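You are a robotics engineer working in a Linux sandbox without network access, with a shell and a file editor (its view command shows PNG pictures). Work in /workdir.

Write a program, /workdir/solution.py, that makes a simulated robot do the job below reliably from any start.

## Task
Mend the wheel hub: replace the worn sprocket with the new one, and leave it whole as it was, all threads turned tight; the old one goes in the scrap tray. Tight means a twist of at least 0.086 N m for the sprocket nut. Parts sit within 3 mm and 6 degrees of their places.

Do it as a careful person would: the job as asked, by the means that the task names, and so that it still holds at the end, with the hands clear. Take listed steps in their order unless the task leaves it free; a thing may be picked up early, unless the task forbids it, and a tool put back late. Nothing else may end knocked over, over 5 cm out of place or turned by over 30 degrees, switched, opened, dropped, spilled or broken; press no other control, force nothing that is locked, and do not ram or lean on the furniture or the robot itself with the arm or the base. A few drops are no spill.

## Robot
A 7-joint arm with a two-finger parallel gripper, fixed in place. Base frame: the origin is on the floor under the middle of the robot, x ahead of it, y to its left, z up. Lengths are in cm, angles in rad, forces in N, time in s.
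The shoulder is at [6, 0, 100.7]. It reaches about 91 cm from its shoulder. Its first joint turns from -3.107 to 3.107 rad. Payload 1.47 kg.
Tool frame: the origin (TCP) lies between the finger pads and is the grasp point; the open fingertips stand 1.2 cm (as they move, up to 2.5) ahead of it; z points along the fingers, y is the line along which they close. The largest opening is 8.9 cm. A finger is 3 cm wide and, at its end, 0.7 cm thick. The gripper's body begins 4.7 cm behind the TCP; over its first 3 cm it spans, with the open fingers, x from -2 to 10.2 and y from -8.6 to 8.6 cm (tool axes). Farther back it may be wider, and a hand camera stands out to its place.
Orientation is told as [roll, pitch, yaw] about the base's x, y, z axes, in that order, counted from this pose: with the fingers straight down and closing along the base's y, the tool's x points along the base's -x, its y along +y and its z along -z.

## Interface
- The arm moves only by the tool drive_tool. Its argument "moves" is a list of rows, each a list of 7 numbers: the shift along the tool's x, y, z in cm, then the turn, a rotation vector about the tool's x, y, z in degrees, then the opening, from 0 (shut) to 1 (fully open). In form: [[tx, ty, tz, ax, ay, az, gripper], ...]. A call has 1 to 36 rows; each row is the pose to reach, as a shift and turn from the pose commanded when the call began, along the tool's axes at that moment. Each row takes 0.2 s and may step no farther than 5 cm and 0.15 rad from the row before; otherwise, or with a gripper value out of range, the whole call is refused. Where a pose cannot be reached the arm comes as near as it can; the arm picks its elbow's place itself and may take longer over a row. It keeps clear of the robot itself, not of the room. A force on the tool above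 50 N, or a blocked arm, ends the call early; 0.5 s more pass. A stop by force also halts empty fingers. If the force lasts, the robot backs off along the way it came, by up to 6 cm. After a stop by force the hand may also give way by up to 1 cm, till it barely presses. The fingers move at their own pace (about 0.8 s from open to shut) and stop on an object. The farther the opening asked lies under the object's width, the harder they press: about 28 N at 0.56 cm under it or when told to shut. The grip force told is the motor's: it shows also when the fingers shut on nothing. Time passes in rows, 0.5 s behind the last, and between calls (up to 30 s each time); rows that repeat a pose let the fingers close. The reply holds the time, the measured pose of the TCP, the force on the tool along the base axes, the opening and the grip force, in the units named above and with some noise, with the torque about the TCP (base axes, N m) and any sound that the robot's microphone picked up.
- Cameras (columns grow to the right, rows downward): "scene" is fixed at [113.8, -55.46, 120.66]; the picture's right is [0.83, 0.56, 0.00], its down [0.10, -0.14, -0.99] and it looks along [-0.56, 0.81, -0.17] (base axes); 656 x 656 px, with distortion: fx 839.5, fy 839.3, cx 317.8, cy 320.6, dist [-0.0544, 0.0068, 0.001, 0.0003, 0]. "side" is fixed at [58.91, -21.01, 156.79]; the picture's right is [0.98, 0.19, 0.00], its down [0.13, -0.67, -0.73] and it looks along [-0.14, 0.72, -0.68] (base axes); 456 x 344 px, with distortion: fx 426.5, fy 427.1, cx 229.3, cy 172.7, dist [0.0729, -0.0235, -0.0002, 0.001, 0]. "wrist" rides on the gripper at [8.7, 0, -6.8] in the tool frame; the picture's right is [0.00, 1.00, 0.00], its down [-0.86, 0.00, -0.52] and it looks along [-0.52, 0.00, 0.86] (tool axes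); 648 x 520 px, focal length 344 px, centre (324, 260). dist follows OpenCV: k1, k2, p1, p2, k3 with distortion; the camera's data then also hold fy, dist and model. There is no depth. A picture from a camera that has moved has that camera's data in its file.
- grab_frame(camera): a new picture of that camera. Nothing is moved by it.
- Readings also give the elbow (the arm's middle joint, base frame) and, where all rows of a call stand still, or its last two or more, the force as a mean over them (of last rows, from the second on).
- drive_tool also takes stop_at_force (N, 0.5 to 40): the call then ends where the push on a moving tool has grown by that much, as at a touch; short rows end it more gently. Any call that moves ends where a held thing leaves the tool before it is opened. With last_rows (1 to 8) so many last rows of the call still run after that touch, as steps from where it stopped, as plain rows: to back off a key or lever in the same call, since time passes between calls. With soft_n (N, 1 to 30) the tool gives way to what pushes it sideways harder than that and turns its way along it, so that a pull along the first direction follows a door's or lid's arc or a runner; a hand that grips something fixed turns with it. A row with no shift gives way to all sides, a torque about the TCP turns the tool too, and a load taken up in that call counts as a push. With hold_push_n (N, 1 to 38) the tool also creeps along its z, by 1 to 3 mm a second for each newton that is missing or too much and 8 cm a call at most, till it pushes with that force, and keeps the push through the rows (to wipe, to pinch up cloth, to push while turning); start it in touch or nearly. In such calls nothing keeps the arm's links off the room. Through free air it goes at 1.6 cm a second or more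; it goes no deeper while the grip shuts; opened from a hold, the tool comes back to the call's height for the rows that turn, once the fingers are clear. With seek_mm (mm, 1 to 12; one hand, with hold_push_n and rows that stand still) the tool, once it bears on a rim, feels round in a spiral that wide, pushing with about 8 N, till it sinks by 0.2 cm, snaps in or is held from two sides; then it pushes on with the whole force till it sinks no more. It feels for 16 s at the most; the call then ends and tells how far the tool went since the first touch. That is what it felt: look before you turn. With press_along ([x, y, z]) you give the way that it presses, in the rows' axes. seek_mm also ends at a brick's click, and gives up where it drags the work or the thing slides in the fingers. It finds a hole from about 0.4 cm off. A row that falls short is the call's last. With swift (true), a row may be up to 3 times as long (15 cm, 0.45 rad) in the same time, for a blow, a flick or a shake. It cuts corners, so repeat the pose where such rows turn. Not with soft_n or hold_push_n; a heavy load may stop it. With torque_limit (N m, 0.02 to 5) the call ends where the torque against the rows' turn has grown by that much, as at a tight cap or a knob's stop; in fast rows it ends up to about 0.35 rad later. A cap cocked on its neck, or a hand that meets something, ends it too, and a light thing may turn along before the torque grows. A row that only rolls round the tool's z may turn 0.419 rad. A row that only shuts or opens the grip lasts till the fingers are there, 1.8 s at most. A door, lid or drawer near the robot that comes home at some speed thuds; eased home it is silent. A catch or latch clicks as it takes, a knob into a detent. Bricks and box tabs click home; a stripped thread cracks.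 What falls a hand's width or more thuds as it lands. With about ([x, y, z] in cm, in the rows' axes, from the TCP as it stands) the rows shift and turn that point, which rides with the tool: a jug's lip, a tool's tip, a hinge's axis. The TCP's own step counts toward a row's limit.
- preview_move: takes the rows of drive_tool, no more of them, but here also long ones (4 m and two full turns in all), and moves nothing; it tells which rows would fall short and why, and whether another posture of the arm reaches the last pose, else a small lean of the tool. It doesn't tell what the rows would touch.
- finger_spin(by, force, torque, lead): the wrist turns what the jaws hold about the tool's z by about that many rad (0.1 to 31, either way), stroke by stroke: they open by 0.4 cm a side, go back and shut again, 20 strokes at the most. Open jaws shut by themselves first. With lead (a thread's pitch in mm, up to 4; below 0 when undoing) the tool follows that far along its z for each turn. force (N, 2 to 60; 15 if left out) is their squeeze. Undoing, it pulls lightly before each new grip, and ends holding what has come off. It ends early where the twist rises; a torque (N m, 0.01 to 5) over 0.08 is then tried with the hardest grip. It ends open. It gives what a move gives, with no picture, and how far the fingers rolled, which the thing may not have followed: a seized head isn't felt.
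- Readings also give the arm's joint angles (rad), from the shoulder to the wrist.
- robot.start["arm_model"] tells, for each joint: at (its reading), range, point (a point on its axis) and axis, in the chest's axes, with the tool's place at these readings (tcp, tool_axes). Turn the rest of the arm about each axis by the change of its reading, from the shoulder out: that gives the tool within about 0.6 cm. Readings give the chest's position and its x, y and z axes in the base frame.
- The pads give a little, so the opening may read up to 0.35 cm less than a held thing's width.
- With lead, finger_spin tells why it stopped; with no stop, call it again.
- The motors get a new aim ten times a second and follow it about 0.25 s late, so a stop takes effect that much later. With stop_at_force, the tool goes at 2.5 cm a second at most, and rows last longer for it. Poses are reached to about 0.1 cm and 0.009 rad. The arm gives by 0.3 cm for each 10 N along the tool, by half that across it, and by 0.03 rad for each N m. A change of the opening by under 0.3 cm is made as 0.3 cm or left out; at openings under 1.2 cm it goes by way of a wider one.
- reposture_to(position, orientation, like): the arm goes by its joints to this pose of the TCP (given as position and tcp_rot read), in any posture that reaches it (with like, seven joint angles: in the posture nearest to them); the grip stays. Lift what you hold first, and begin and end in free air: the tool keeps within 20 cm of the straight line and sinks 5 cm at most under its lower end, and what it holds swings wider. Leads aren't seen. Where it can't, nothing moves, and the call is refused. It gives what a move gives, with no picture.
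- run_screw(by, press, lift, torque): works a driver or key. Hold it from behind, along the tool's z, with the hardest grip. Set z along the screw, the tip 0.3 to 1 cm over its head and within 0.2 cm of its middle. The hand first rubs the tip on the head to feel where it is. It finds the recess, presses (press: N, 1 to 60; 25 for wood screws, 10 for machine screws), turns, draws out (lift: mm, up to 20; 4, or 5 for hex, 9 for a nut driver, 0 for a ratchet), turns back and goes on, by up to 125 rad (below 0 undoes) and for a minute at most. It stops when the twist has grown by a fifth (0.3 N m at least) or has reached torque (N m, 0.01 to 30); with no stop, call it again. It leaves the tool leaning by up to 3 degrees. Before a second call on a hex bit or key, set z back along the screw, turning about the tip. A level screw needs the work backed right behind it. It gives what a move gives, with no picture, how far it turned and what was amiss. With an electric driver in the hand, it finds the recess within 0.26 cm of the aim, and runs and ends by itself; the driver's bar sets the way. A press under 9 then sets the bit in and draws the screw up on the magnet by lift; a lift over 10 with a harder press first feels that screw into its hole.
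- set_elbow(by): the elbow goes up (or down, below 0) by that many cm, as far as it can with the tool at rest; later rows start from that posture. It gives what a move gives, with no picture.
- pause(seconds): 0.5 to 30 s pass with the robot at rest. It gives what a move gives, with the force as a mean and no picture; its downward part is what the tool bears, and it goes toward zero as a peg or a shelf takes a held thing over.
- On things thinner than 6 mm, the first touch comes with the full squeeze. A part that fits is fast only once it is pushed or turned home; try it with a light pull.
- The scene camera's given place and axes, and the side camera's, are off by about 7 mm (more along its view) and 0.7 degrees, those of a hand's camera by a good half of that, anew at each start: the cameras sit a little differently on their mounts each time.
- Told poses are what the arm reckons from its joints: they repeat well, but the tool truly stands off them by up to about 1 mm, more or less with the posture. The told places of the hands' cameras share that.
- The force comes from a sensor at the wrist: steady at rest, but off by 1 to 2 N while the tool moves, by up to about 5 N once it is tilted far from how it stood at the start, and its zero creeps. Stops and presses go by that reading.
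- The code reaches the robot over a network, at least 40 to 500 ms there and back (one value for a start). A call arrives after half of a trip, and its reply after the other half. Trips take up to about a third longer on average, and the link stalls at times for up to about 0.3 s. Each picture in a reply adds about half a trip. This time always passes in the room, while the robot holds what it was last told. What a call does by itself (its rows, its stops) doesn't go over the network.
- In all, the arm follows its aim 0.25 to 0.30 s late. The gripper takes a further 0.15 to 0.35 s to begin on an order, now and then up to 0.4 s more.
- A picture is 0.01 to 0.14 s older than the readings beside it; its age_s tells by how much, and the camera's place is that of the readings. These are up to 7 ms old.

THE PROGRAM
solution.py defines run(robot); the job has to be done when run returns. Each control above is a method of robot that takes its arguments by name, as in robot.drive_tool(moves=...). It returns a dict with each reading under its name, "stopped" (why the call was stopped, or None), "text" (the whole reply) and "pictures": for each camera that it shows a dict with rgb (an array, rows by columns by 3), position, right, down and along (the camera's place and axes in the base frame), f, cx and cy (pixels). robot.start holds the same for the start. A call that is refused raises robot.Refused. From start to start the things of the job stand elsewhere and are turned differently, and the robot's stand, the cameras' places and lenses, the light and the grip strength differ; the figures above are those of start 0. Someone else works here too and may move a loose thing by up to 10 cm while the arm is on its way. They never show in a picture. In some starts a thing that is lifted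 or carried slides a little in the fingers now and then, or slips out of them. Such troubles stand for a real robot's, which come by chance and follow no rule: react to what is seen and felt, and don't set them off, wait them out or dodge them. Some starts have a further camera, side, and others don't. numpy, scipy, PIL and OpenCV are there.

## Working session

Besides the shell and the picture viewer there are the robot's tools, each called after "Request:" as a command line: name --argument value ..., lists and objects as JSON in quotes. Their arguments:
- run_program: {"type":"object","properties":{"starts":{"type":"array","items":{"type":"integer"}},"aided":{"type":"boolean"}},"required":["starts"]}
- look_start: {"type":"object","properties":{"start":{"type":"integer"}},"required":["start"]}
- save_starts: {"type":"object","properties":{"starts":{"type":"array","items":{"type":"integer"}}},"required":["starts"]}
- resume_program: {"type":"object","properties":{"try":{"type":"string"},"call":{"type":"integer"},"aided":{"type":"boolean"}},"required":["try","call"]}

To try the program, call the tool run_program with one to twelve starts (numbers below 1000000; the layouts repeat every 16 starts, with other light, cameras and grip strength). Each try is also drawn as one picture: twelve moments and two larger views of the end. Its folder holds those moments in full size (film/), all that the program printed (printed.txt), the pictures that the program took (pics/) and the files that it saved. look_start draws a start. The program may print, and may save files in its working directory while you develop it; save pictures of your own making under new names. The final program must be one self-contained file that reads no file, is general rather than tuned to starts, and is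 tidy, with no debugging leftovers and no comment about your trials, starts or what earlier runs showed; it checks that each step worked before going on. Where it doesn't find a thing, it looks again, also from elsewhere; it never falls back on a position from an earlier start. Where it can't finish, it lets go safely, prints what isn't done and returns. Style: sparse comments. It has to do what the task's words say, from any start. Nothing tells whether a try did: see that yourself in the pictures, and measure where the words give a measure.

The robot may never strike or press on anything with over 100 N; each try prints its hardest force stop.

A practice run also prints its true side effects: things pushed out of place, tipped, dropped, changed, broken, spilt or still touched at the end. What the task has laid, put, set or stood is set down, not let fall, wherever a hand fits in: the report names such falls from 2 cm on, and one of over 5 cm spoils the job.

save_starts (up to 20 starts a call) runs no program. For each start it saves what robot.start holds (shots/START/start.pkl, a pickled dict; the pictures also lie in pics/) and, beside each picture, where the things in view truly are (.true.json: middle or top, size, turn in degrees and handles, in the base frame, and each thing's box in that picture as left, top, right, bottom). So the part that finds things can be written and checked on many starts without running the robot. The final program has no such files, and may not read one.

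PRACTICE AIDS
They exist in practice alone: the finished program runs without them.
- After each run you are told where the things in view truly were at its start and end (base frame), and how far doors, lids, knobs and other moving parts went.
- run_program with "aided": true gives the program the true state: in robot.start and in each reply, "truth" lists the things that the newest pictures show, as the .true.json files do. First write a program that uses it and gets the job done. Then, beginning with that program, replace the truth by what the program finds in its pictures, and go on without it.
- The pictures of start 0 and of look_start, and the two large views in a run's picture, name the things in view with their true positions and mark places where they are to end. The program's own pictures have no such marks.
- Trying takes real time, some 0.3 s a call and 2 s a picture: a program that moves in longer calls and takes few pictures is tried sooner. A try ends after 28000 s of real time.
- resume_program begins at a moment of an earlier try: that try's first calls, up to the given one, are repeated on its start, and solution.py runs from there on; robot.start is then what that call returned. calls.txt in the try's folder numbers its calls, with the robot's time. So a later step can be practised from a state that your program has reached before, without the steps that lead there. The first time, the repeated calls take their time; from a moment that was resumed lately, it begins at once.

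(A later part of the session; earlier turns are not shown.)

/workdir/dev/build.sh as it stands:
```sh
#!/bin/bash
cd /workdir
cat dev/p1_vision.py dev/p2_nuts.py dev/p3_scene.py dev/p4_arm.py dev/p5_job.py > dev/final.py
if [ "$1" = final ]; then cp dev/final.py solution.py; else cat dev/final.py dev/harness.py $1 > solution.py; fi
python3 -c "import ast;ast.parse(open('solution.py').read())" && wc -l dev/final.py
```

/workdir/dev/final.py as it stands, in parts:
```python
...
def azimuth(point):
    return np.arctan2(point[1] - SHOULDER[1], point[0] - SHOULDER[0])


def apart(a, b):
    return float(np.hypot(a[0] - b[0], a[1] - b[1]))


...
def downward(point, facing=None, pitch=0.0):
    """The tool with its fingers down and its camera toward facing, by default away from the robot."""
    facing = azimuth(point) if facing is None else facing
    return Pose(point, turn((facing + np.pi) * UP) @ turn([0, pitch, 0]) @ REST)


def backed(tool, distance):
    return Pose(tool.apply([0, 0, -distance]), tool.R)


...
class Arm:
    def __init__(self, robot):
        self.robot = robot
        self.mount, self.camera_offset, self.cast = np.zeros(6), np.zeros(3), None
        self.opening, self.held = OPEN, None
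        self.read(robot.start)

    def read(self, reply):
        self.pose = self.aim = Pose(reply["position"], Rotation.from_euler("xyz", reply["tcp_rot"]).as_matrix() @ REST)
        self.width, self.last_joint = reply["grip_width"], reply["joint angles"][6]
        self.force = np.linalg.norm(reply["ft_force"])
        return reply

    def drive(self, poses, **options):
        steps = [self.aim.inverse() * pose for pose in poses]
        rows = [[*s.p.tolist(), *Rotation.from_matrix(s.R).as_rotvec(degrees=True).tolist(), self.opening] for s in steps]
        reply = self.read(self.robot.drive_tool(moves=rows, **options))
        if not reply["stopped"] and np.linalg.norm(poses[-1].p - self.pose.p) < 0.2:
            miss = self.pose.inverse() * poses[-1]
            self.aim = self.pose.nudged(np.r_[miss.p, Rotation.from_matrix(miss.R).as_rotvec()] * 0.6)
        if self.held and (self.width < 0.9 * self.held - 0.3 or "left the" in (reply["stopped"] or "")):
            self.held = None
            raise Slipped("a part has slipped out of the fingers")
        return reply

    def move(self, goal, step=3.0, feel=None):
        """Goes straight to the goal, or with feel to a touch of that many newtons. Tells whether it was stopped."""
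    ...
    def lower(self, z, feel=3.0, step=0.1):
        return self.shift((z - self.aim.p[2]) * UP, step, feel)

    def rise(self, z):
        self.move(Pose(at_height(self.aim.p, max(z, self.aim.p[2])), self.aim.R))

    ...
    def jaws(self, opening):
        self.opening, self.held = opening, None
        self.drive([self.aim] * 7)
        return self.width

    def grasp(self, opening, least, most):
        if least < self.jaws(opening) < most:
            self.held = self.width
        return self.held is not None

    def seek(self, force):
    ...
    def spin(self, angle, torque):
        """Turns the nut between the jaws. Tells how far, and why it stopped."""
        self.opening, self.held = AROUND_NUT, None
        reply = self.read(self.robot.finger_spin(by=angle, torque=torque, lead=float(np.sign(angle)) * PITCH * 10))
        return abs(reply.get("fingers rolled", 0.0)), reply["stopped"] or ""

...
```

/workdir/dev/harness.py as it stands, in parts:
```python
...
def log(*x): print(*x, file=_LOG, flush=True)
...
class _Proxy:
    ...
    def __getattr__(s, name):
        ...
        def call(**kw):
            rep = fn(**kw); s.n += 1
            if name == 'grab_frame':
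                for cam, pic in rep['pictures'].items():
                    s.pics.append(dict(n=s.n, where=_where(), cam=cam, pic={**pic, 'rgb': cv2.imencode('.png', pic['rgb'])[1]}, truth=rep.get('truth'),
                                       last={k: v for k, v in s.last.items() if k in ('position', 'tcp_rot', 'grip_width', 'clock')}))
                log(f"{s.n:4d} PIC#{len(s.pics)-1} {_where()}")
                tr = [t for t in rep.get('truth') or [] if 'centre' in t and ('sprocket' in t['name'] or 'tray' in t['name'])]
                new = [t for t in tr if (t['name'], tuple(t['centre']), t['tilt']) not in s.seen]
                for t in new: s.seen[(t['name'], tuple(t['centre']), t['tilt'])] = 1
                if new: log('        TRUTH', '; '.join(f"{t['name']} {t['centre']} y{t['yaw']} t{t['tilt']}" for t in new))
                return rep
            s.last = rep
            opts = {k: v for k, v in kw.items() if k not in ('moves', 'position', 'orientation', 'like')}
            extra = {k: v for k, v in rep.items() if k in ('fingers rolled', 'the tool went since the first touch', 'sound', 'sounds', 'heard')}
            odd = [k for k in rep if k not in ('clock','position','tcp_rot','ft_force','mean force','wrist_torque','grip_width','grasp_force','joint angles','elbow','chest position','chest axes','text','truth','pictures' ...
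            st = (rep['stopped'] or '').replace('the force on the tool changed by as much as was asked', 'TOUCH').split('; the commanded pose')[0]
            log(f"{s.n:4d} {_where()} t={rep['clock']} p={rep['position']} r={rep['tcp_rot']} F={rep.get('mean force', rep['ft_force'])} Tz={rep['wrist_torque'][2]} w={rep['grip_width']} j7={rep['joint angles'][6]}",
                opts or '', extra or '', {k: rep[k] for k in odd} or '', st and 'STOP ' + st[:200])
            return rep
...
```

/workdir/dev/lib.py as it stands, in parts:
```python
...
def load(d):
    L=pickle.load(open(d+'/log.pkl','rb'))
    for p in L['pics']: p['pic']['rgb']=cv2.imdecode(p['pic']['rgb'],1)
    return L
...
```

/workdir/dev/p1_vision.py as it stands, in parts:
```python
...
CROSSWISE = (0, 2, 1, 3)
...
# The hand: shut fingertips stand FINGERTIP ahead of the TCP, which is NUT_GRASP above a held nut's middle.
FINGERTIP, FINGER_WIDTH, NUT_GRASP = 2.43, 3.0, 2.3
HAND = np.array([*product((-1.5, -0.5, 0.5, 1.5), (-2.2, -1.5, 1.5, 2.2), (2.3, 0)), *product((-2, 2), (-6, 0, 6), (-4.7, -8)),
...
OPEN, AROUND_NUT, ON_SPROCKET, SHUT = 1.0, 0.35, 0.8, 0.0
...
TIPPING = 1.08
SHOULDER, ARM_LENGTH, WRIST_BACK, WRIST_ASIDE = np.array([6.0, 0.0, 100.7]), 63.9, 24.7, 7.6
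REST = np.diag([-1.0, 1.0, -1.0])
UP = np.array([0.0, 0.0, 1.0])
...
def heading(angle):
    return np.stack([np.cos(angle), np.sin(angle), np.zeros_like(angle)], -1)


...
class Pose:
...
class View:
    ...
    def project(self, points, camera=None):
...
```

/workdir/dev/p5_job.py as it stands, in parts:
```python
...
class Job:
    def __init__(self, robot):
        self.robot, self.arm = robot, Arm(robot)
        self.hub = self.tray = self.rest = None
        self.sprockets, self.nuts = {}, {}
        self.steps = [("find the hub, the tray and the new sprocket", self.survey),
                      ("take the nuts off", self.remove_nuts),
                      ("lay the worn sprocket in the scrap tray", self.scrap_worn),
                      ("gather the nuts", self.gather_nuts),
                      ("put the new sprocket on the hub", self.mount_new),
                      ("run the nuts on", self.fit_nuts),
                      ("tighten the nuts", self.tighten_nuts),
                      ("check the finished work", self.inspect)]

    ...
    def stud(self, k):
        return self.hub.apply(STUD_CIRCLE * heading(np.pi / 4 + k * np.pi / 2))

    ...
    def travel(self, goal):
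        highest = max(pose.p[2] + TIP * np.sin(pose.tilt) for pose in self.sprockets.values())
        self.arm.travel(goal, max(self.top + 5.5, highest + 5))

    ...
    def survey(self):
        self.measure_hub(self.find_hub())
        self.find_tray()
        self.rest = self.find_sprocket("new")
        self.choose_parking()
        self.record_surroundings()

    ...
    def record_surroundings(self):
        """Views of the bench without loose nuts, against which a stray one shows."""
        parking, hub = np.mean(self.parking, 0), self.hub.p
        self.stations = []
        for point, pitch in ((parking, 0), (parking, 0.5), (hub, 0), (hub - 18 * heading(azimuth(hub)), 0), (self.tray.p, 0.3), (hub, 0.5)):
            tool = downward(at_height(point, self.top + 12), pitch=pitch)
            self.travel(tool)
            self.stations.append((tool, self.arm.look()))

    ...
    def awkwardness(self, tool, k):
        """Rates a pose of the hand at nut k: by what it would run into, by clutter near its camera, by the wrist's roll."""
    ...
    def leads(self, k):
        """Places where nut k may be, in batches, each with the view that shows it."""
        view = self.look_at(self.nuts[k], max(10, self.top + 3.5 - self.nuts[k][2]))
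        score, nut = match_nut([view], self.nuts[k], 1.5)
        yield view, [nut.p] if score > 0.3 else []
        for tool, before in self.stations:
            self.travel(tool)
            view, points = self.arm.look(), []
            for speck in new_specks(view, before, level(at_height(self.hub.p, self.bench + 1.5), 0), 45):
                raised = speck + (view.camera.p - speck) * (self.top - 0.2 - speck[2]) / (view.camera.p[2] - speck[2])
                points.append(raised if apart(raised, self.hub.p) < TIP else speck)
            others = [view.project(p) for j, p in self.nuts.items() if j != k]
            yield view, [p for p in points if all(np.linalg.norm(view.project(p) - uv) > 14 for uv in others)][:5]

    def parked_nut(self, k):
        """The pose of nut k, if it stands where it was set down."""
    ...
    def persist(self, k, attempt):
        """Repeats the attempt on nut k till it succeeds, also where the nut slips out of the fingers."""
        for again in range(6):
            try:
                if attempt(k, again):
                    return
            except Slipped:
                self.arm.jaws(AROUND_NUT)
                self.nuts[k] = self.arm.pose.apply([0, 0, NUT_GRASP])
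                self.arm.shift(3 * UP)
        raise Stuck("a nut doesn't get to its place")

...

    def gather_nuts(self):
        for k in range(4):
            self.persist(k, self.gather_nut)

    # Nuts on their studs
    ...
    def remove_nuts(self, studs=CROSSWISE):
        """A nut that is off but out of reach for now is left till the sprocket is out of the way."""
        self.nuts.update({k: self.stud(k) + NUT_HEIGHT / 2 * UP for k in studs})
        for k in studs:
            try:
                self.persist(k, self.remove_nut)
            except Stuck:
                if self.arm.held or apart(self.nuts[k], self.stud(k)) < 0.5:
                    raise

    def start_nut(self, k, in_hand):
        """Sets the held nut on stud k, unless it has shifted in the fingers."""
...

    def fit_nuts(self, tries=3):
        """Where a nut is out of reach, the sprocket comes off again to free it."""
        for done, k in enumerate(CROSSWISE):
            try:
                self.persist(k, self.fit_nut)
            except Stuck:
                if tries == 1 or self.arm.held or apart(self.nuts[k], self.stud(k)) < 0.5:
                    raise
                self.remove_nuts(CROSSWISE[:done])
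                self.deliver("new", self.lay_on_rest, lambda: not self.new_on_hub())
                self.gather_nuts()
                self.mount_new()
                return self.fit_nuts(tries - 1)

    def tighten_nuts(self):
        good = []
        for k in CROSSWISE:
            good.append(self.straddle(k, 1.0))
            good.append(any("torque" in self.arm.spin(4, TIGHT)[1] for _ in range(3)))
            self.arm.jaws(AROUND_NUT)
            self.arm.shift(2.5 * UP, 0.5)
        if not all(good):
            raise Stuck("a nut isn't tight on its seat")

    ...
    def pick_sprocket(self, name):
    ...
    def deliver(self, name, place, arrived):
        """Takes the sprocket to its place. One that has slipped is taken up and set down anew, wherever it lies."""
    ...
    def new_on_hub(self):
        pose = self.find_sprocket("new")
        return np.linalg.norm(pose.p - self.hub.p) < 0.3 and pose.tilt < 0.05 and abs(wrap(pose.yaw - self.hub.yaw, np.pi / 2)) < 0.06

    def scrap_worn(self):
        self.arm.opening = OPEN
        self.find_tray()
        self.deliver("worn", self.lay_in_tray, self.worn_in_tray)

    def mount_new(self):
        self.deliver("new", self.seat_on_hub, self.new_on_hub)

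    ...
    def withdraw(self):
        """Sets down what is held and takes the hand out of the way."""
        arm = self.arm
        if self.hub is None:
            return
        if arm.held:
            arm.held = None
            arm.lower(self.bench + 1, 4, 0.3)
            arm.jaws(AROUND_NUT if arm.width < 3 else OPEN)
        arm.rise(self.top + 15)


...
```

Request:
run_program --starts '[236,237]' --aided true

```text
start 236: the program ran to its end; ended at 713 s after 372 calls; force stops 0; side effects: none; picture: runs/020_start236/film.png
truly, at the start (base frame, cm): new sprocket middle [52.7, 54.1, 81.5], turned 0.0 degrees; sprocket nut middle [62.4, 29.3, 90.3], turned -45.0 degrees; sprocket nut middle [58.3, 33.4, 90.3], turned -45.0 degrees; sprocket nut middle [54.2, 29.3, 90.3], turned -45.0 degrees; sprocket nut middle [58.3, 25.2, 90.3], turned -45.0 degrees; worn sprocket middle [58.3, 29.3, 89.5], turned -45.0 degrees; scrap tray top [38.5, 40.0, 80.4], turned -45.0 degrees; scrap tray middle [38.5, 40.0, 81.5], turned -45.0 degrees
truly, at the end (base frame, cm): new sprocket middle [52.7, 54.1, 81.5], turned 0.0 degrees; sprocket nut middle [62.4, 29.3, 90.3], turned -55.0 degrees; sprocket nut middle [58.3, 33.4, 90.3], turned -50.0 degrees; sprocket nut middle [54.2, 29.3, 90.3], turned -64.0 degrees; sprocket nut middle [58.3, 25.2, 90.3], turned -64.0 degrees; worn sprocket middle [58.3, 29.3, 89.5], turned -45.0 degrees; scrap tray top [38.5, 40.0, 80.4], turned -45.0 degrees; scrap tray middle [38.5, 40.0, 81.5], turned -45.0 degrees; sprocket rest middle [52.7, 54.1, 80.6], turned -45.0 degrees; wheel hub leaflet middle [80.9, 61.3, 93.3], turned -46.0 degrees

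start 237: the program ran to its end; ended at 642 s after 366 calls; force stops 0; side effects: none; picture: runs/020_start237/film.png
truly, at the start (base frame, cm): new sprocket middle [56.2, 50.6, 81.5], turned 0.0 degrees; sprocket nut middle [66.0, 25.8, 90.3], turned -45.0 degrees; sprocket nut middle [61.9, 29.9, 90.3], turned -45.0 degrees; sprocket nut middle [57.8, 25.8, 90.3], turned -45.0 degrees; sprocket nut middle [61.9, 21.7, 90.3], turned -45.0 degrees; worn sprocket middle [61.9, 25.8, 89.5], turned -45.0 degrees; scrap tray top [42.1, 36.4, 80.4], turned -45.0 degrees
truly, at the end (base frame, cm): new sprocket middle [56.2, 50.6, 81.5], turned 0.0 degrees; sprocket nut middle [66.0, 25.8, 90.3], turned -54.0 degrees; sprocket nut middle [61.9, 29.9, 90.3], turned -50.0 degrees; sprocket nut middle [57.8, 25.8, 90.3], turned -66.0 degrees; sprocket nut middle [61.9, 21.7, 90.3], turned -64.0 degrees; worn sprocket middle [61.9, 25.8, 89.5], turned -45.0 degrees; scrap tray top [42.1, 36.4, 80.4], turned -45.0 degrees; scrap tray middle [42.1, 36.4, 81.5], turned -45.0 degrees; sprocket rest middle [56.2, 50.6, 80.6], turned -45.0 degrees; wheel hub leaflet middle [79.8, 59.9, 93.3], turned -49.0 degrees
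```

```bash
cd /workdir; grep -h "TWIST\|SPIN\|ESCAL" runs/020_start23*/log.txt | cut -c1-170
```

```text
TWIST 0 as found, tighten base -0.010 [0.012, 0.008, 0.022, 0.027, 0.02, 0.03, 0.028, 0.022, 0.035, 0.03, 0.035, 0.038]
TWIST 2 as found, undo base -0.010 [-0.01, -0.005, -0.008, -0.005, -0.005, -0.01, -0.005, -0.005, 0.003, 0.003, -0.005, 0.0]
SPIN (2.304, 'the twist at the wrist rose to the torque asked for')
SPIN (0.017, 'the twist at the wrist rose to the torque asked for')
TWIST 2 mine, tighten base -0.022 [0.005, 0.025, 0.04, 0.058, 0.068, 0.058, 0.073, 0.1, 0.098, 0.128, 0.142, 0.168]
SPIN (1.885, 'the twist at the wrist rose to the torque asked for')
SPIN (0.017, 'the twist at the wrist rose to the torque asked for')
TWIST 3 mine, undo base -0.033 [0.005, 0.0, -0.005, -0.002, 0.002, 0.01, -0.003, 0.002, -0.01, -0.008, -0.01, -0.015]
ESCALATE 0.11 0.017 the twist at the wrist rose to the torque asked for None
ESCALATE 0.15 0.017 the twist at the wrist rose to the torque asked for None
ESCALATE 0.2 0.017 the twist at the wrist rose to the torque asked for None
ESCALATE 0.25 2.007 None None
ESCALATE 0.3 2.007 None None
ESCALATE 0.4 2.007 None None
ESCALATE 0.6 2.007 None None
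ESCALATE 1.0 2.007 None None
TWIST 0 as found, tighten base -0.020 [0.01, 0.005, 0.02, 0.03, 0.038, 0.028, 0.04, 0.042, 0.042, 0.048, 0.048, 0.053]
TWIST 2 as found, undo base -0.003 [-0.01, -0.01, -0.012, -0.005, -0.01, -0.01, -0.012, -0.01, 0.0, -0.002, -0.002, -0.01]
SPIN (2.304, 'the twist at the wrist rose to the torque asked for')
SPIN (0.017, 'the twist at the wrist rose to the torque asked for')
TWIST 2 mine, tighten base -0.033 [0.042, 0.035, 0.053, 0.092, 0.085, 0.085, 0.098, 0.105, 0.112, 0.14, 0.155, 0.178]
SPIN (1.937, 'the twist at the wrist rose to the torque asked for')
SPIN (0.017, 'the twist at the wrist rose to the torque asked for')
TWIST 3 mine, undo base -0.043 [0.01, 0.02, 0.023, 0.025, 0.015, 0.008, 0.018, 0.012, 0.012, 0.025, 0.018, 0.02]
ESCALATE 0.11 0.017 the twist at the wrist rose to the torque asked for None
ESCALATE 0.15 0.017 the twist at the wrist rose to the torque asked for None
ESCALATE 0.2 0.017 the twist at the wrist rose to the torque asked for None
ESCALATE 0.25 2.007 None None
ESCALATE 0.3 2.007 None None
ESCALATE 0.4 2.007 None None
ESCALATE 0.6 2.007 None None
ESCALATE 1.0 2.007 None None
```

```bash
cd /workdir; python3 - <<'EOF'
import pickle
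for s in (236,237):
    d=pickle.load(open(f'runs/020_start{s}/log.pkl','rb'))
    for i,p in enumerate(d['pics']):
        if 'straddle' in p['where'] or i==len(d['pics'])-1:
            print(s,p['n'],[(t['centre'][:2],t['yaw']) for t in p['truth'] if 'nut' in t['name']])
EOF
grep -v "pause\|PIC\|travel/" runs/020_start236/log.txt | awk '/straddle/{f=1} f' | sed -e "s/{'stop_at_force': \([0-9.]*\)}/feel\1/; s/stopped in //; s/  */ /g; s/Pose//g; s/F=\[[^]]*\]//" | grep -v "seconds" | cut -c1-150 | head -42
```

```text
236 38 [([62.4, 29.3], -45.0), ([58.3, 33.4], -45.0), ([54.2, 29.3], -45.0), ([58.3, 25.2], -45.0)]
236 109 [([62.4, 29.3], -45.0), ([58.3, 33.4], -50.0), ([54.2, 29.3], -45.0), ([58.3, 25.2], -45.0)]
236 180 [([62.4, 29.3], -45.0), ([58.3, 33.4], -50.0), ([54.2, 29.3], -45.0), ([58.3, 25.2], -38.0)]
236 188 [([62.4, 29.3], -45.0), ([58.3, 33.4], -50.0), ([54.2, 29.3], -45.0), ([58.3, 25.2], -56.0)]
236 196 [([62.4, 29.3], -45.0), ([58.3, 33.4], -50.0), ([54.2, 29.3], -45.0), ([58.3, 25.2], -61.0)]
236 267 [([62.4, 29.3], -45.0), ([58.3, 33.4], -50.0), ([54.2, 29.3], -45.0), ([58.3, 25.2], -64.0)]
236 279 [([62.4, 29.3], -57.0), ([58.3, 33.4], -50.0), ([54.2, 29.3], -45.0), ([58.3, 25.2], -64.0)]
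236 286 [([62.4, 29.3], -62.0), ([58.3, 33.4], -50.0), ([54.2, 29.3], -45.0), ([58.3, 25.2], -64.0)]
236 357 [([62.4, 29.3], -55.0), ([58.3, 33.4], -50.0), ([54.2, 29.3], -45.0), ([58.3, 25.2], -64.0)]
236 372 [([62.4, 29.3], -55.0), ([58.3, 33.4], -50.0), ([54.2, 29.3], -64.0), ([58.3, 25.2], -64.0)]
237 38 [([66.0, 25.8], -45.0), ([61.9, 29.9], -45.0), ([57.8, 25.8], -45.0), ([61.9, 21.7], -45.0)]
237 109 [([66.0, 25.8], -45.0), ([61.9, 29.9], -51.0), ([57.8, 25.8], -45.0), ([61.9, 21.7], -45.0)]
237 180 [([66.0, 25.8], -45.0), ([61.9, 29.9], -51.0), ([57.8, 25.8], -45.0), ([61.9, 21.7], -38.0)]
237 188 [([66.0, 25.8], -45.0), ([61.9, 29.9], -51.0), ([57.8, 25.8], -45.0), ([61.9, 21.7], -54.0)]
237 195 [([66.0, 25.8], -45.0), ([61.9, 29.9], -51.0), ([57.8, 25.8], -45.0), ([61.9, 21.7], -61.0)]
237 267 [([66.0, 25.8], -45.0), ([61.9, 29.9], -51.0), ([57.8, 25.8], -45.0), ([61.9, 21.7], -64.0)]
237 275 [([66.0, 25.8], -56.0), ([61.9, 29.9], -51.0), ([57.8, 25.8], -45.0), ([61.9, 21.7], -64.0)]
237 282 [([66.0, 25.8], -62.0), ([61.9, 29.9], -51.0), ([57.8, 25.8], -45.0), ([61.9, 21.7], -64.0)]
237 353 [([66.0, 25.8], -54.0), ([61.9, 29.9], -50.0), ([57.8, 25.8], -45.0), ([61.9, 21.7], -64.0)]
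237 366 [([66.0, 25.8], -54.0), ([61.9, 29.9], -50.0), ([57.8, 25.8], -66.0), ([61.9, 21.7], -64.0)]
 39 f/straddle/reach/move t=66.8 p=[58.38, 33.42, 93.78] r=[0.0, 0.002, -2.339]  Tz=0.0 w=3.17 j7=-0.175 
 40 straddle/lower/shift/move t=69.0 p=[58.39, 33.44, 92.65] r=[0.0, 0.002, -2.341]  Tz=0.0 w=3.17 j7=-0.173 feel3.0 
 == straddle (0, 0.00) -> True
 41 grasp/jaws t=71.8 p=[58.36, 33.47, 92.67] r=[-0.002, 0.002, -2.341]  Tz=-0.01 w=1.33 j7=-0.173 
 46 t=78.1 p=[58.36, 33.47, 92.67] r=[-0.002, 0.0, -2.348]  Tz=0.03 w=1.33 j7=-0.166 
 51 t=84.3 p=[58.36, 33.47, 92.67] r=[-0.002, 0.002, -2.349]  Tz=0.0 w=1.33 j7=-0.164 
 56 t=90.7 p=[58.36, 33.47, 92.67] r=[-0.002, 0.002, -2.358]  Tz=0.04 w=1.33 j7=-0.155 
 61 t=97.0 p=[58.36, 33.47, 92.67] r=[-0.002, 0.001, -2.365]  Tz=0.04 w=1.33 j7=-0.148 
 66 t=103.2 p=[58.36, 33.47, 92.67] r=[-0.002, 0.001, -2.367]  Tz=0.02 w=1.27 j7=-0.147 
 71 t=109.5 p=[58.36, 33.47, 92.67] r=[-0.002, 0.0, -2.374]  Tz=0.03 w=1.27 j7=-0.14 
 76 t=115.9 p=[58.36, 33.47, 92.67] r=[-0.002, 0.002, -2.382]  Tz=0.03 w=1.27 j7=-0.133 
 81 t=122.2 p=[58.36, 33.47, 92.67] r=[-0.002, 0.002, -2.382]  Tz=0.01 w=1.27 j7=-0.131 
 86 t=128.5 p=[58.36, 33.47, 92.67] r=[0.0, 0.002, -2.405]  Tz=0.04 w=1.27 j7=-0.11 
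 91 t=134.9 p=[58.36, 33.47, 92.67] r=[0.0, 0.002, -2.423]  Tz=0.03 w=1.33 j7=-0.093 
 96 t=141.2 p=[58.36, 33.47, 92.67] r=[0.0, 0.002, -2.438]  Tz=0.04 w=1.33 j7=-0.079 
 101 t=147.5 p=[58.36, 33.47, 92.67] r=[0.0, 0.002, -2.458]  Tz=0.06 w=1.33 j7=-0.061 
TWIST 0 as found, tighten base -0.010 [0.012, 0.008, 0.022, 0.027, 0.02, 0.03, 0.028, 0.022, 0.035, 0.03, 0.035, 0.038]
 106 jaws t=155.3 p=[58.36, 33.47, 92.67] r=[0.0, 0.002, -2.459]  Tz=0.0 w=3.12 j7=-0.059 
 107 shift/move t=157.5 p=[58.4, 33.44, 95.2] r=[0.0, 0.002, -2.459]  Tz=0.0 w=3.12 j7=-0.063 
 match_nut (0.80, ([58.399 25.203 90.268], yaw 46.0, tilt 0.0))
 110 f/straddle/reach/move t=161.3 p=[58.39, 25.21, 93.79] r=[0.002, 0.0, -2.34]  Tz=0.0 w=3.12 j7=-0.307 
 111 straddle/lower/shift/move t=163.5 p=[58.39, 25.23, 92.56] r=[0.002, 0.0, -2.342]  Tz=0.0 w=3.12 j7=-0.304 feel3.0 
 == straddle (2, 0.00) -> True
 112 grasp/jaws t=166.3 p=[58.35, 25.27, 92.58] r=[0.0, 0.0, -2.342]  Tz=0.0 w=1.33 j7=-0.305 
 117 t=172.6 p=[58.36, 25.27, 92.58] r=[0.0, 0.0, -2.333]  Tz=-0.03 w=1.33 j7=-0.312 
 122 t=179.1 p=[58.36, 25.28, 92.58] r=[-0.002, -0.002, -2.333]  Tz=-0.02 w=1.33 j7=-0.312 
 127 t=185.3 p=[58.36, 25.27, 92.58] r=[-0.004, -0.001, -2.325]  Tz=-0.02 w=1.33 j7=-0.323 
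 132 t=191.7 p=[58.37, 25.27, 92.58] r=[-0.005, -0.004, -2.316]  Tz=-0.02 w=1.33 j7=-0.332 
 137 t=198.0 p=[58.37, 25.27, 92.58] r=[-0.005, -0.004, -2.314]  Tz=-0.02 w=1.33 j7=-0.332 
 142 t=204.3 p=[58.36, 25.28, 92.58] r=[-0.001, -0.002, -2.308]  Tz=-0.02 w=1.33 j7=-0.339 
 147 t=210.7 p=[58.36, 25.28, 92.58] r=[-0.002, -0.002, -2.298]  Tz=-0.01 w=1.33 j7=-0.347 
 152 t=217.0 p=[58.36, 25.28, 92.58] r=[-0.004, -0.002, -2.298]  Tz=-0.02 w=1.33 j7=-0.347 
 157 t=223.5 p=[58.36, 25.28, 92.58] r=[-0.002, -0.002, -2.274]  Tz=0.0 w=1.33 j7=-0.37 
 162 t=229.8 p=[58.36, 25.28, 92.58] r=[-0.003, -0.002, -2.255]  Tz=-0.01 w=1.33 j7=-0.389 
 167 t=236.0 p=[58.37, 25.28, 92.58] r=[-0.005, -0.003, -2.238]  Tz=-0.01 w=1.33 j7=-0.407 
 172 t=242.4 p=[58.36, 25.28, 92.58] r=[-0.002, -0.002, -2.22]  Tz=-0.01 w=1.33 j7=-0.421 
TWIST 2 as found, undo base -0.010 [-0.01, -0.005, -0.008, -0.005, -0.005, -0.01, -0.005, -0.005, 0.003, 0.003, -0.005, 0.0]
 177 jaws t=250.3 p=[58.4, 25.19, 92.62] r=[-0.002, -0.002, -2.22]  Tz=-0.01 w=3.12 j7=-0.422 
 178 shift/move t=252.5 p=[58.43, 25.24, 95.16] r=[0.0, 0.0, -2.22]  Tz=-0.01 w=3.12 j7=-0.426 
 match_nut (0.77, ([58.399 25.223 90.268], yaw 52.9, tilt 0.0))
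 181 f/straddle/reach/move t=256.7 p=[58.43, 25.21, 93.72] r=[0.0, -0.002, -2.217]  Tz=-0.01 w=3.12 j7=-0.426 
 182 straddle/lower/shift/move t=258.9 p=[58.41, 25.23, 92.65] r=[0.0, -0.002, -2.218]  Tz=0.0 w=3.12 j7=-0.422 feel3.0 
```

```bash
cd /workdir; python3 - <<'EOF'
def rep(a,b):
    global s
    assert s.count(a)==1,(a,s.count(a)); s=s.replace(a,b)
p='dev/p4_arm.py'; s=open(p).read()
rep('self.opening, self.held = OPEN, None','self.opening, self.held = OPEN, False')
rep('''        if self.held and (self.width < 0.9 * self.held - 0.3 or "left the" in (reply["stopped"] or "")):
            self.held = None
''','''        if self.held and (self.width < self.opening * FULL_WIDTH + 0.4 or "left the" in (reply["stopped"] or "")):
            self.held = False
''')
rep('self.opening, self.held = opening, None','self.opening, self.held = opening, False')
rep('''        if least < self.jaws(opening) < most:
            self.held = self.width
        return self.held is not None
''','''        self.held = least < self.jaws(opening) < most
        return self.held
''')
rep('self.opening, self.held = AROUND_NUT, None','self.opening, self.held = AROUND_NUT, False')
open(p,'w').write(s)
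p='dev/p1_vision.py'; s=open(p).read()
rep('FINGERTIP, FINGER_WIDTH, NUT_GRASP = 2.43, 3.0, 2.3','FINGERTIP, FINGER_WIDTH, FULL_WIDTH, NUT_GRASP = 2.43, 3.0, 8.9, 2.3')
open(p,'w').write(s)
p='dev/p5_job.py'; s=open(p).read()
rep('            arm.held = None\n','            arm.held = False\n')
rep('for again in range(6):','for again in range(8):')
rep('''    def gather_nuts(self):
        for k in range(4):
            self.persist(k, self.gather_nut)
''','''    def manage(self, k, attempt):
        """Like persist, but leaves a loose nut for later where it can't be found or reached. Tells whether it got done."""
        try:
            self.persist(k, attempt)
        except Stuck:
            if self.arm.held or apart(self.nuts[k], self.stud(k)) < 0.5:
                raise
            return False
        return True

    def gather_nuts(self):
        """Sees that the nuts stand at their parking places. Any that don't go to the end of the queue."""
        self.queue = sorted(CROSSWISE, key=lambda k: not self.manage(k, self.gather_nut))
''')
rep('''        """A nut that is off but out of reach for now is left till the sprocket is out of the way."""
''','')
rep('''            try:
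                self.persist(k, self.remove_nut)
            except Stuck:
                if self.arm.held or apart(self.nuts[k], self.stud(k)) < 0.5:
                    raise
''','''            self.manage(k, self.remove_nut)
''')
old=s[s.index('    def fit_nuts(self'):s.index('    def tighten_nuts(self')]
new='''    def fit_nuts(self, tries=3):
        """Where a nut is out of reach at the hub, the sprocket comes off again to free it."""
        fitted, missing = [], []
        for k in self.queue:
            if self.manage(k, self.fit_nut):
                fitted.append(k)
            elif tries > 1 and apart(self.nuts[k], self.hub.p) < 12:
                self.remove_nuts(fitted)
                self.deliver("new", self.lay_on_rest, lambda: not self.new_on_hub())
                self.gather_nuts()
                self.mount_new()
                return self.fit_nuts(tries - 1)
            else:
                missing.append(k)
        for k in missing:
            self.persist(k, self.fit_nut)

'''
s=s.replace(old,new)
rep("        self.sprockets, self.nuts = {}, {}\n","        self.sprockets, self.nuts = {}, {}\n        self.views, self.stations, self.parking, self.queue = [], [], [], []\n")
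rep("self.hub = self.tray = self.rest = None","self.hub = self.tray = self.rest = self.room = self.in_hand = None")
rep("        self.stations = []\n        for point","        for point")
open(p,'w').write(s)
EOF
sed -i 's/arm.held = None/arm.held = False/' dev/x_*.py; dev/build.sh; sed -n '/# Loose nuts/,/# Nuts on their studs/p' dev/p5_job.py | sed -n '38,175p'; awk 'length>135' dev/final.py | wc -l
```

```text
1238 dev/final.py
        """The pose of nut k, if it stands where it was set down."""
        point = self.parking[k] + NUT_HEIGHT / 2 * UP
        if apart(self.nuts[k], point) < 2:
            score, nut = match_nut([self.look_at(point, 7)], point, 1.5)
            if score > 0.48 and stands(nut):
                self.nuts[k] = nut.p
                return nut
        return None

    def find_nut(self, k, misses):
        """The pose of nut k, wherever and however it lies. Places where a grip has missed count less."""
        found, examined = [(0.3, None)], []
        for view, points in self.leads(k):
            for point in points:
                if any(np.linalg.norm(point - p) < 1.0 for p in examined):
                    continue
                examined.append(point)
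                score, nut = self.examine(k, point, view)
                doubts = sum(apart(nut.p, miss.apply(TIPS).mean(0)) < 1.2 for miss in misses)
                doubts += 3 * any(apart(nut.p, self.stud(j)) < 1.0 for j in range(4)) * (not stands(nut))
                doubts += 10 * any(np.linalg.norm(nut.p - p) < 0.9 for j, p in self.nuts.items() if j != k)
                found.append((score - 0.05 * doubts, nut))
                if merit(found[-1]) > 0.38:
                    return nut
        nut = max(found, key=merit)[1]
        if nut is None:
            raise Stuck("a nut can't be found")
        return nut

    def under_sprocket(self, point):
        covered = any(np.linalg.norm(pose.p - self.hub.p) < 0.5 for pose in self.sprockets.values())
        return covered and apart(point, self.hub.p) < ROOT and point[2] < self.top - 0.5

    def best_grip(self, k, nut, misses):
        """A pose for the hand at the nut, unlike those that have missed, with the pitch and roll at which to set the nut down.

        A nut that doesn't stand is taken by its flange near the fingers' corner, so that pitching the hand tips it up.
        """
        lying = abs(nut.R[2, 2]) < 0.9
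        first = np.arctan2(nut.R[1, 2], nut.R[0, 2]) if lying else nut.yaw
        support = nut.p[2] - (0.75 if lying else NUT_HEIGHT / 2)
        offsets = (0, 0.45, 0.95) if stands(nut) else (0.45,) if lying else (0.95,)
        options = []
        for n, pitch, offset in product(range(6), (0, -0.15, -0.3), offsets):
            facing = first + n * np.pi / 3
            R = eased(downward(nut.p + 4 * UP, facing, pitch)).R
            rise = max(0.1 + FINGER_WIDTH / 2 * abs(R[2, 0]) + 2 * abs(R[2, 1]), 0.35 * stands(nut))
            tool = backed(Pose(at_height(nut.p + offset * heading(facing), support + rise), R), FINGERTIP)
            askew = wrap(facing - first) * lying
            tips = not stands(nut) and abs(askew) < 0.1
            cost = self.awkwardness(tool, k) + 3 * rise + 2 * tool.tilt + 2 * offset + (1.5 + 2 * abs(np.sin(askew))) * (lying and not tips)
            cost += sum(ramp(np.linalg.norm(tool.apply(TIPS) - miss.apply(TIPS), axis=1).mean(), 1.2, 0) * 2 for miss in misses)
            options.append((cost, tool, TIPPING if tips else np.arcsin(R[2, 0]), askew))
        return min(options, key=merit)[1:]

    def grip_nut(self, nut, tool):
        """Tells where the nut sits in the hand, or None where the fingers have got nothing."""
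        arm = self.arm
        arm.opening = AROUND_NUT
        self.travel(backed(tool, 9 if tool.tilt > 0.05 else 4))
        if not arm.move(backed(tool, 2), 0.5, feel=4):
            score, seen = match_nut([arm.look()], nut.p, 0.8, [nut.R])
            if score > 0.36:
                tool, nut = Pose(tool.p + seen.p - nut.p, tool.R), seen
            if score > 0.36 or not stands(nut):
                arm.reach(backed(tool, 1.8), 0.08)
                arm.move(tool, 0.2, feel=3)
                if arm.pose.p[2] < tool.p[2] + 0.4 and arm.grasp(SHUT, 0.85, 2.0):
                    return arm.pose.inverse().apply(nut.p)
        arm.jaws(AROUND_NUT)
        arm.move(backed(tool, 9), 1.0)
        return None

    def take_nut(self, k):
        """Takes up nut k upright and square in the fingers, if need be by way of its parking place.
        Tells where it sits in the hand."""
        arm, misses = self.arm, []
        for _ in range(16):
            arm.opening = OPEN
            nut = self.parked_nut(k) or self.find_nut(k, misses)
            self.nuts[k] = nut.p
            if self.under_sprocket(nut.p):
                raise Stuck("a nut lies under the sprocket")
            tool, pitch, roll = self.best_grip(k, nut, misses)
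            misses.append(tool)
            in_hand = self.grip_nut(nut, tool)
            if in_hand is None:
                continue
            square = stands(nut) and arm.width < 1.45 and tool.tilt < 0.03 and abs(in_hand[0]) < 0.2
            if square:
                score, seen = match_nut([arm.look()], nut.p, 0.6, STANDING)
                in_hand = arm.pose.inverse().apply(seen.p) if score > 0.4 else in_hand
            if arm.move(backed(arm.aim, 1.2), 0.2, feel=10):
                if stands(nut) and any(apart(nut.p, self.stud(j)) < 0.4 for j in range(4)):
                    self.unscrew()
                    square = False
                else:
                    arm.jaws(AROUND_NUT)
                    arm.move(backed(tool, 9), 1.0)
                    continue
            if square:
                return in_hand
            arm.move(backed(tool, 9))
            self.park_nut(k, pitch, roll)
            misses = []
        raise Stuck("a nut can't be picked up")

    def park_nut(self, k, pitch=0.0, roll=0.0):
        """Sets the held nut down at its parking place."""
        arm, spot = self.arm, self.parking[k]
        tips = spot + FINGER_WIDTH / 2 * abs(np.sin(pitch)) * UP
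        tools = {angle: backed(downward(tips, azimuth(spot) + angle, pitch), FINGERTIP) for angle in np.arange(-1.5, 1.6, 0.25)}
        tool = tools[min(tools, key=lambda angle: self.awkwardness(tools[angle], k) + 0.6 * abs(angle - roll) * bool(roll))]
        self.travel(Pose(tool.p + 3 * UP, tool.R))
        if not arm.lower(tool.p[2] + 1.0, step=0.4) and not arm.lower(tool.p[2] - 0.5):
            raise Stuck("there is no bench under the nut")
        arm.jaws(AROUND_NUT)
        self.nuts[k] = spot + NUT_HEIGHT / 2 * UP
        arm.shift(3 * UP, 1.0)

    def persist(self, k, attempt):
        """Repeats the attempt on nut k till it succeeds, also where the nut slips out of the fingers."""
        for again in range(8):
            try:
                if attempt(k, again):
                    return
            except Slipped:
                self.arm.jaws(AROUND_NUT)
                self.nuts[k] = self.arm.pose.apply([0, 0, NUT_GRASP])
                self.arm.shift(3 * UP)
        raise Stuck("a nut doesn't get to its place")

    def gather_nut(self, k, again):
        if self.parked_nut(k):
            return True
        self.take_nut(k)
        self.park_nut(k)
        return False
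5
```

```bash
cd /workdir; python3 - <<'EOF'
def rep(a,b):
    global s
    assert s.count(a)==1,(a,s.count(a)); s=s.replace(a,b)
p='dev/p5_job.py'; s=open(p).read()
rep('''            others = [view.project(p) for j, p in self.nuts.items() if j != k]
            yield view, [p for p in points if all(np.linalg.norm(view.project(p) - uv) > 14 for uv in others)][:5]
''','''            others = [view.project(p) for j, p in self.nuts.items() if j != k]
            points = [p for p in points if all(np.linalg.norm(view.project(p) - uv) > 14 for uv in others)]
            yield view, [p for p in points if apart(p, SHOULDER) < REACH][:5]
''')
rep('''            cost = self.awkwardness(tool, k) + 3 * rise + 2 * tool.tilt + 2 * offset + (1.5 + 2 * abs(np.sin(askew))) * (lying and not tips)
''','''            cost = self.awkwardness(tool, k) + 3 * rise + 2 * tool.tilt + 2 * offset
            cost += (1.5 + 2 * abs(np.sin(askew))) * (lying and not tips)
''')
open(p,'w').write(s)
p='dev/p1_vision.py'; s=open(p).read()
rep("SHOULDER, ARM_LENGTH, WRIST_BACK, WRIST_ASIDE = np.array([6.0, 0.0, 100.7]), 63.9, 24.7, 7.6","SHOULDER, REACH, ARM_LENGTH, WRIST_BACK, WRIST_ASIDE = np.array([6.0, 0.0, 100.7]), 85.0, 63.9, 24.7, 7.6")
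open(p,'w').write(s)
EOF
cat > dev/x_far.py <<'EOF'

def _exp(robot):
    job = Job(robot); arm = job.arm
    job.survey()
    rng = np.random.default_rng(int(abs(job.hub.p[0] * 1e5)))
    job.pick_sprocket('new')
    spot = job.rest.p + 10 * heading(np.array(azimuth(job.rest.p) + rng.uniform(-0.5, 0.5)))
    job.travel(downward(spot + 6 * UP, azimuth(spot) + rng.choice([-0.7, -0.4, 0.4, 0.7])))
    arm.lower(job.bench, 4, 0.3); arm.jaws(OPEN); arm.move(backed(arm.aim, 5), 1.0); log('DROP far', spot)
    job.remove_nuts()
    lay, once = job.lay_in_tray, [1]
    def lay_in_tray():
        if once: once.pop(); job.tray = Pose(job.tray.p + rng.uniform(3, 9) * heading(np.array(rng.uniform(0, 6.28))), job.tray.R); log('TRAY OFF', job.tray.p)
        return lay()
    job.lay_in_tray = lay_in_tray
    job.scrap_worn(); log('DELIVERED'); job.mount_new(); log('DELIVERED')
    arm.rise(job.top + 12)
_run = _exp
EOF
dev/build.sh dev/x_far.py
```

```text
1240 dev/final.py
```

Request:
run_program --starts '[240,244,248,252]' --aided true

```text
start 240: the program ran to its end; ended at 1171 s after 239 calls; force stops 0; side effects: none; picture: runs/021_start240/film.png
truly, at the start (base frame, cm): new sprocket middle [52.7, 54.1, 81.5], turned 0.0 degrees; sprocket nut middle [62.4, 29.4, 90.3], turned -45.0 degrees; sprocket nut middle [58.3, 33.5, 90.3], turned -45.0 degrees; sprocket nut middle [54.2, 29.4, 90.3], turned -45.0 degrees; sprocket nut middle [58.3, 25.3, 90.3], turned -45.0 degrees; worn sprocket middle [58.3, 29.4, 89.5], turned -45.0 degrees; scrap tray top [38.5, 40.0, 80.4], turned -45.0 degrees; scrap tray middle [38.5, 40.0, 81.5], turned -45.0 degrees
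truly, at the end (base frame, cm): new sprocket middle [58.3, 29.4, 89.5], turned -45.0 degrees; sprocket nut middle [70.3, 16.7, 80.5], turned 150.0 degrees; sprocket nut middle [59.0, 11.9, 80.5], turned 162.0 degrees; sprocket nut middle [63.1, 12.5, 80.5], turned 162.0 degrees; sprocket nut middle [66.9, 14.2, 80.5], turned 163.0 degrees; worn sprocket middle [38.4, 40.1, 80.7], turned -45.0 degrees; scrap tray top [38.5, 40.0, 80.4], turned -45.0 degrees; scrap tray middle [38.5, 40.0, 81.5], turned -45.0 degrees; sprocket rest middle [52.7, 54.1, 80.6], turned -46.0 degrees; wheel hub leaflet middle [79.5, 65.0, 93.3], turned -52.0 degrees

start 244: the program ran to its end; ended at 1091 s after 234 calls; force stops 0; side effects: none; picture: runs/021_start244/film.png
truly, at the start (base frame, cm): new sprocket middle [49.1, 57.6, 81.5], turned 0.0 degrees; sprocket nut middle [58.9, 32.9, 90.3], turned -45.0 degrees; sprocket nut middle [54.8, 37.0, 90.3], turned -45.0 degrees; sprocket nut middle [50.7, 32.9, 90.3], turned -45.0 degrees; sprocket nut middle [54.8, 28.8, 90.3], turned -45.0 degrees; worn sprocket middle [54.8, 32.9, 89.5], turned -45.0 degrees; scrap tray top [35.0, 43.5, 80.4], turned -45.0 degrees; scrap tray middle [35.0, 43.5, 81.5], turned -45.0 degrees; sprocket rest middle [49.1, 57.6, 80.6], turned -45.0 degrees
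truly, at the end (base frame, cm): new sprocket middle [54.8, 32.9, 89.5], turned -46.0 degrees; sprocket nut middle [70.4, 24.9, 80.5], turned -146.0 degrees; sprocket nut middle [61.3, 16.7, 80.5], turned 167.0 degrees; sprocket nut middle [65.0, 18.6, 80.5], turned 168.0 degrees; sprocket nut middle [68.1, 21.5, 80.5], turned -163.0 degrees; worn sprocket middle [35.1, 43.6, 80.7], turned -45.0 degrees; scrap tray top [35.0, 43.5, 80.4], turned -45.0 degrees; scrap tray middle [35.0, 43.5, 81.5], turned -45.0 degrees; sprocket rest middle [48.4, 57.1, 80.6], turned -47.0 degrees; wheel hub leaflet middle [75.9, 70.5, 93.3], turned -52.0 degrees

start 248: the program ran to its end; ended at 1126 s after 254 calls; force stops 0; side effects: none; picture: runs/021_start248/film.png
truly, at the start (base frame, cm): new sprocket middle [56.2, 50.6, 81.5], turned 0.0 degrees; sprocket nut middle [66.0, 25.8, 90.3], turned -45.0 degrees; sprocket nut middle [61.9, 29.9, 90.3], turned -45.0 degrees; sprocket nut middle [57.8, 25.8, 90.3], turned -45.0 degrees; sprocket nut middle [61.9, 21.7, 90.3], turned -45.0 degrees; worn sprocket middle [61.9, 25.8, 89.5], turned -45.0 degrees; scrap tray top [42.1, 36.4, 80.4], turned -45.0 degrees; scrap tray middle [42.1, 36.4, 81.5], turned -45.0 degrees
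truly, at the end (base frame, cm): new sprocket middle [61.9, 25.9, 89.5], turned -45.0 degrees; sprocket nut middle [73.8, 13.1, 80.5], turned 146.0 degrees; sprocket nut middle [62.6, 8.3, 80.5], turned 158.0 degrees; sprocket nut middle [66.6, 8.9, 80.5], turned 158.0 degrees; sprocket nut middle [70.6, 10.6, 80.5], turned -141.0 degrees; worn sprocket middle [42.2, 36.3, 80.7], turned -45.0 degrees; scrap tray top [42.1, 36.5, 80.4], turned -45.0 degrees; scrap tray middle [42.1, 36.5, 81.5], turned -45.0 degrees; sprocket rest middle [55.3, 49.7, 80.6], turned -46.0 degrees; wheel hub leaflet middle [84.5, 58.5, 93.3], turned -47.0 degrees

start 252: the program ran to its end; ended at 1110 s after 240 calls; force stops 0; side effects: none; picture: runs/021_start252/film.png
truly, at the start (base frame, cm): new sprocket middle [52.7, 54.1, 81.5], turned 0.0 degrees; sprocket nut middle [62.4, 29.4, 90.3], turned -45.0 degrees; sprocket nut middle [58.3, 33.5, 90.3], turned -45.0 degrees; sprocket nut middle [54.2, 29.4, 90.3], turned -45.0 degrees; sprocket nut middle [58.3, 25.3, 90.3], turned -45.0 degrees; worn sprocket middle [58.3, 29.4, 89.5], turned -45.0 degrees; scrap tray top [38.5, 40.0, 80.4], turned -45.0 degrees; scrap tray middle [38.5, 40.0, 81.5], turned -45.0 degrees
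truly, at the end (base frame, cm): new sprocket middle [58.4, 29.4, 89.5], turned -45.0 degrees; sprocket nut middle [70.3, 16.6, 80.5], turned 150.0 degrees; sprocket nut middle [59.0, 11.9, 80.5], turned 163.0 degrees; sprocket nut middle [63.0, 12.6, 80.5], turned 162.0 degrees; sprocket nut middle [67.0, 14.2, 80.5], turned 163.0 degrees; worn sprocket middle [38.4, 40.1, 80.7], turned -45.0 degrees; scrap tray top [38.5, 40.0, 80.4], turned -45.0 degrees; scrap tray middle [38.5, 40.0, 81.5], turned -45.0 degrees; sprocket rest middle [52.4, 53.8, 80.6], turned -44.0 degrees; wheel hub leaflet middle [83.5, 63.3, 93.3], turned -54.0 degrees
```

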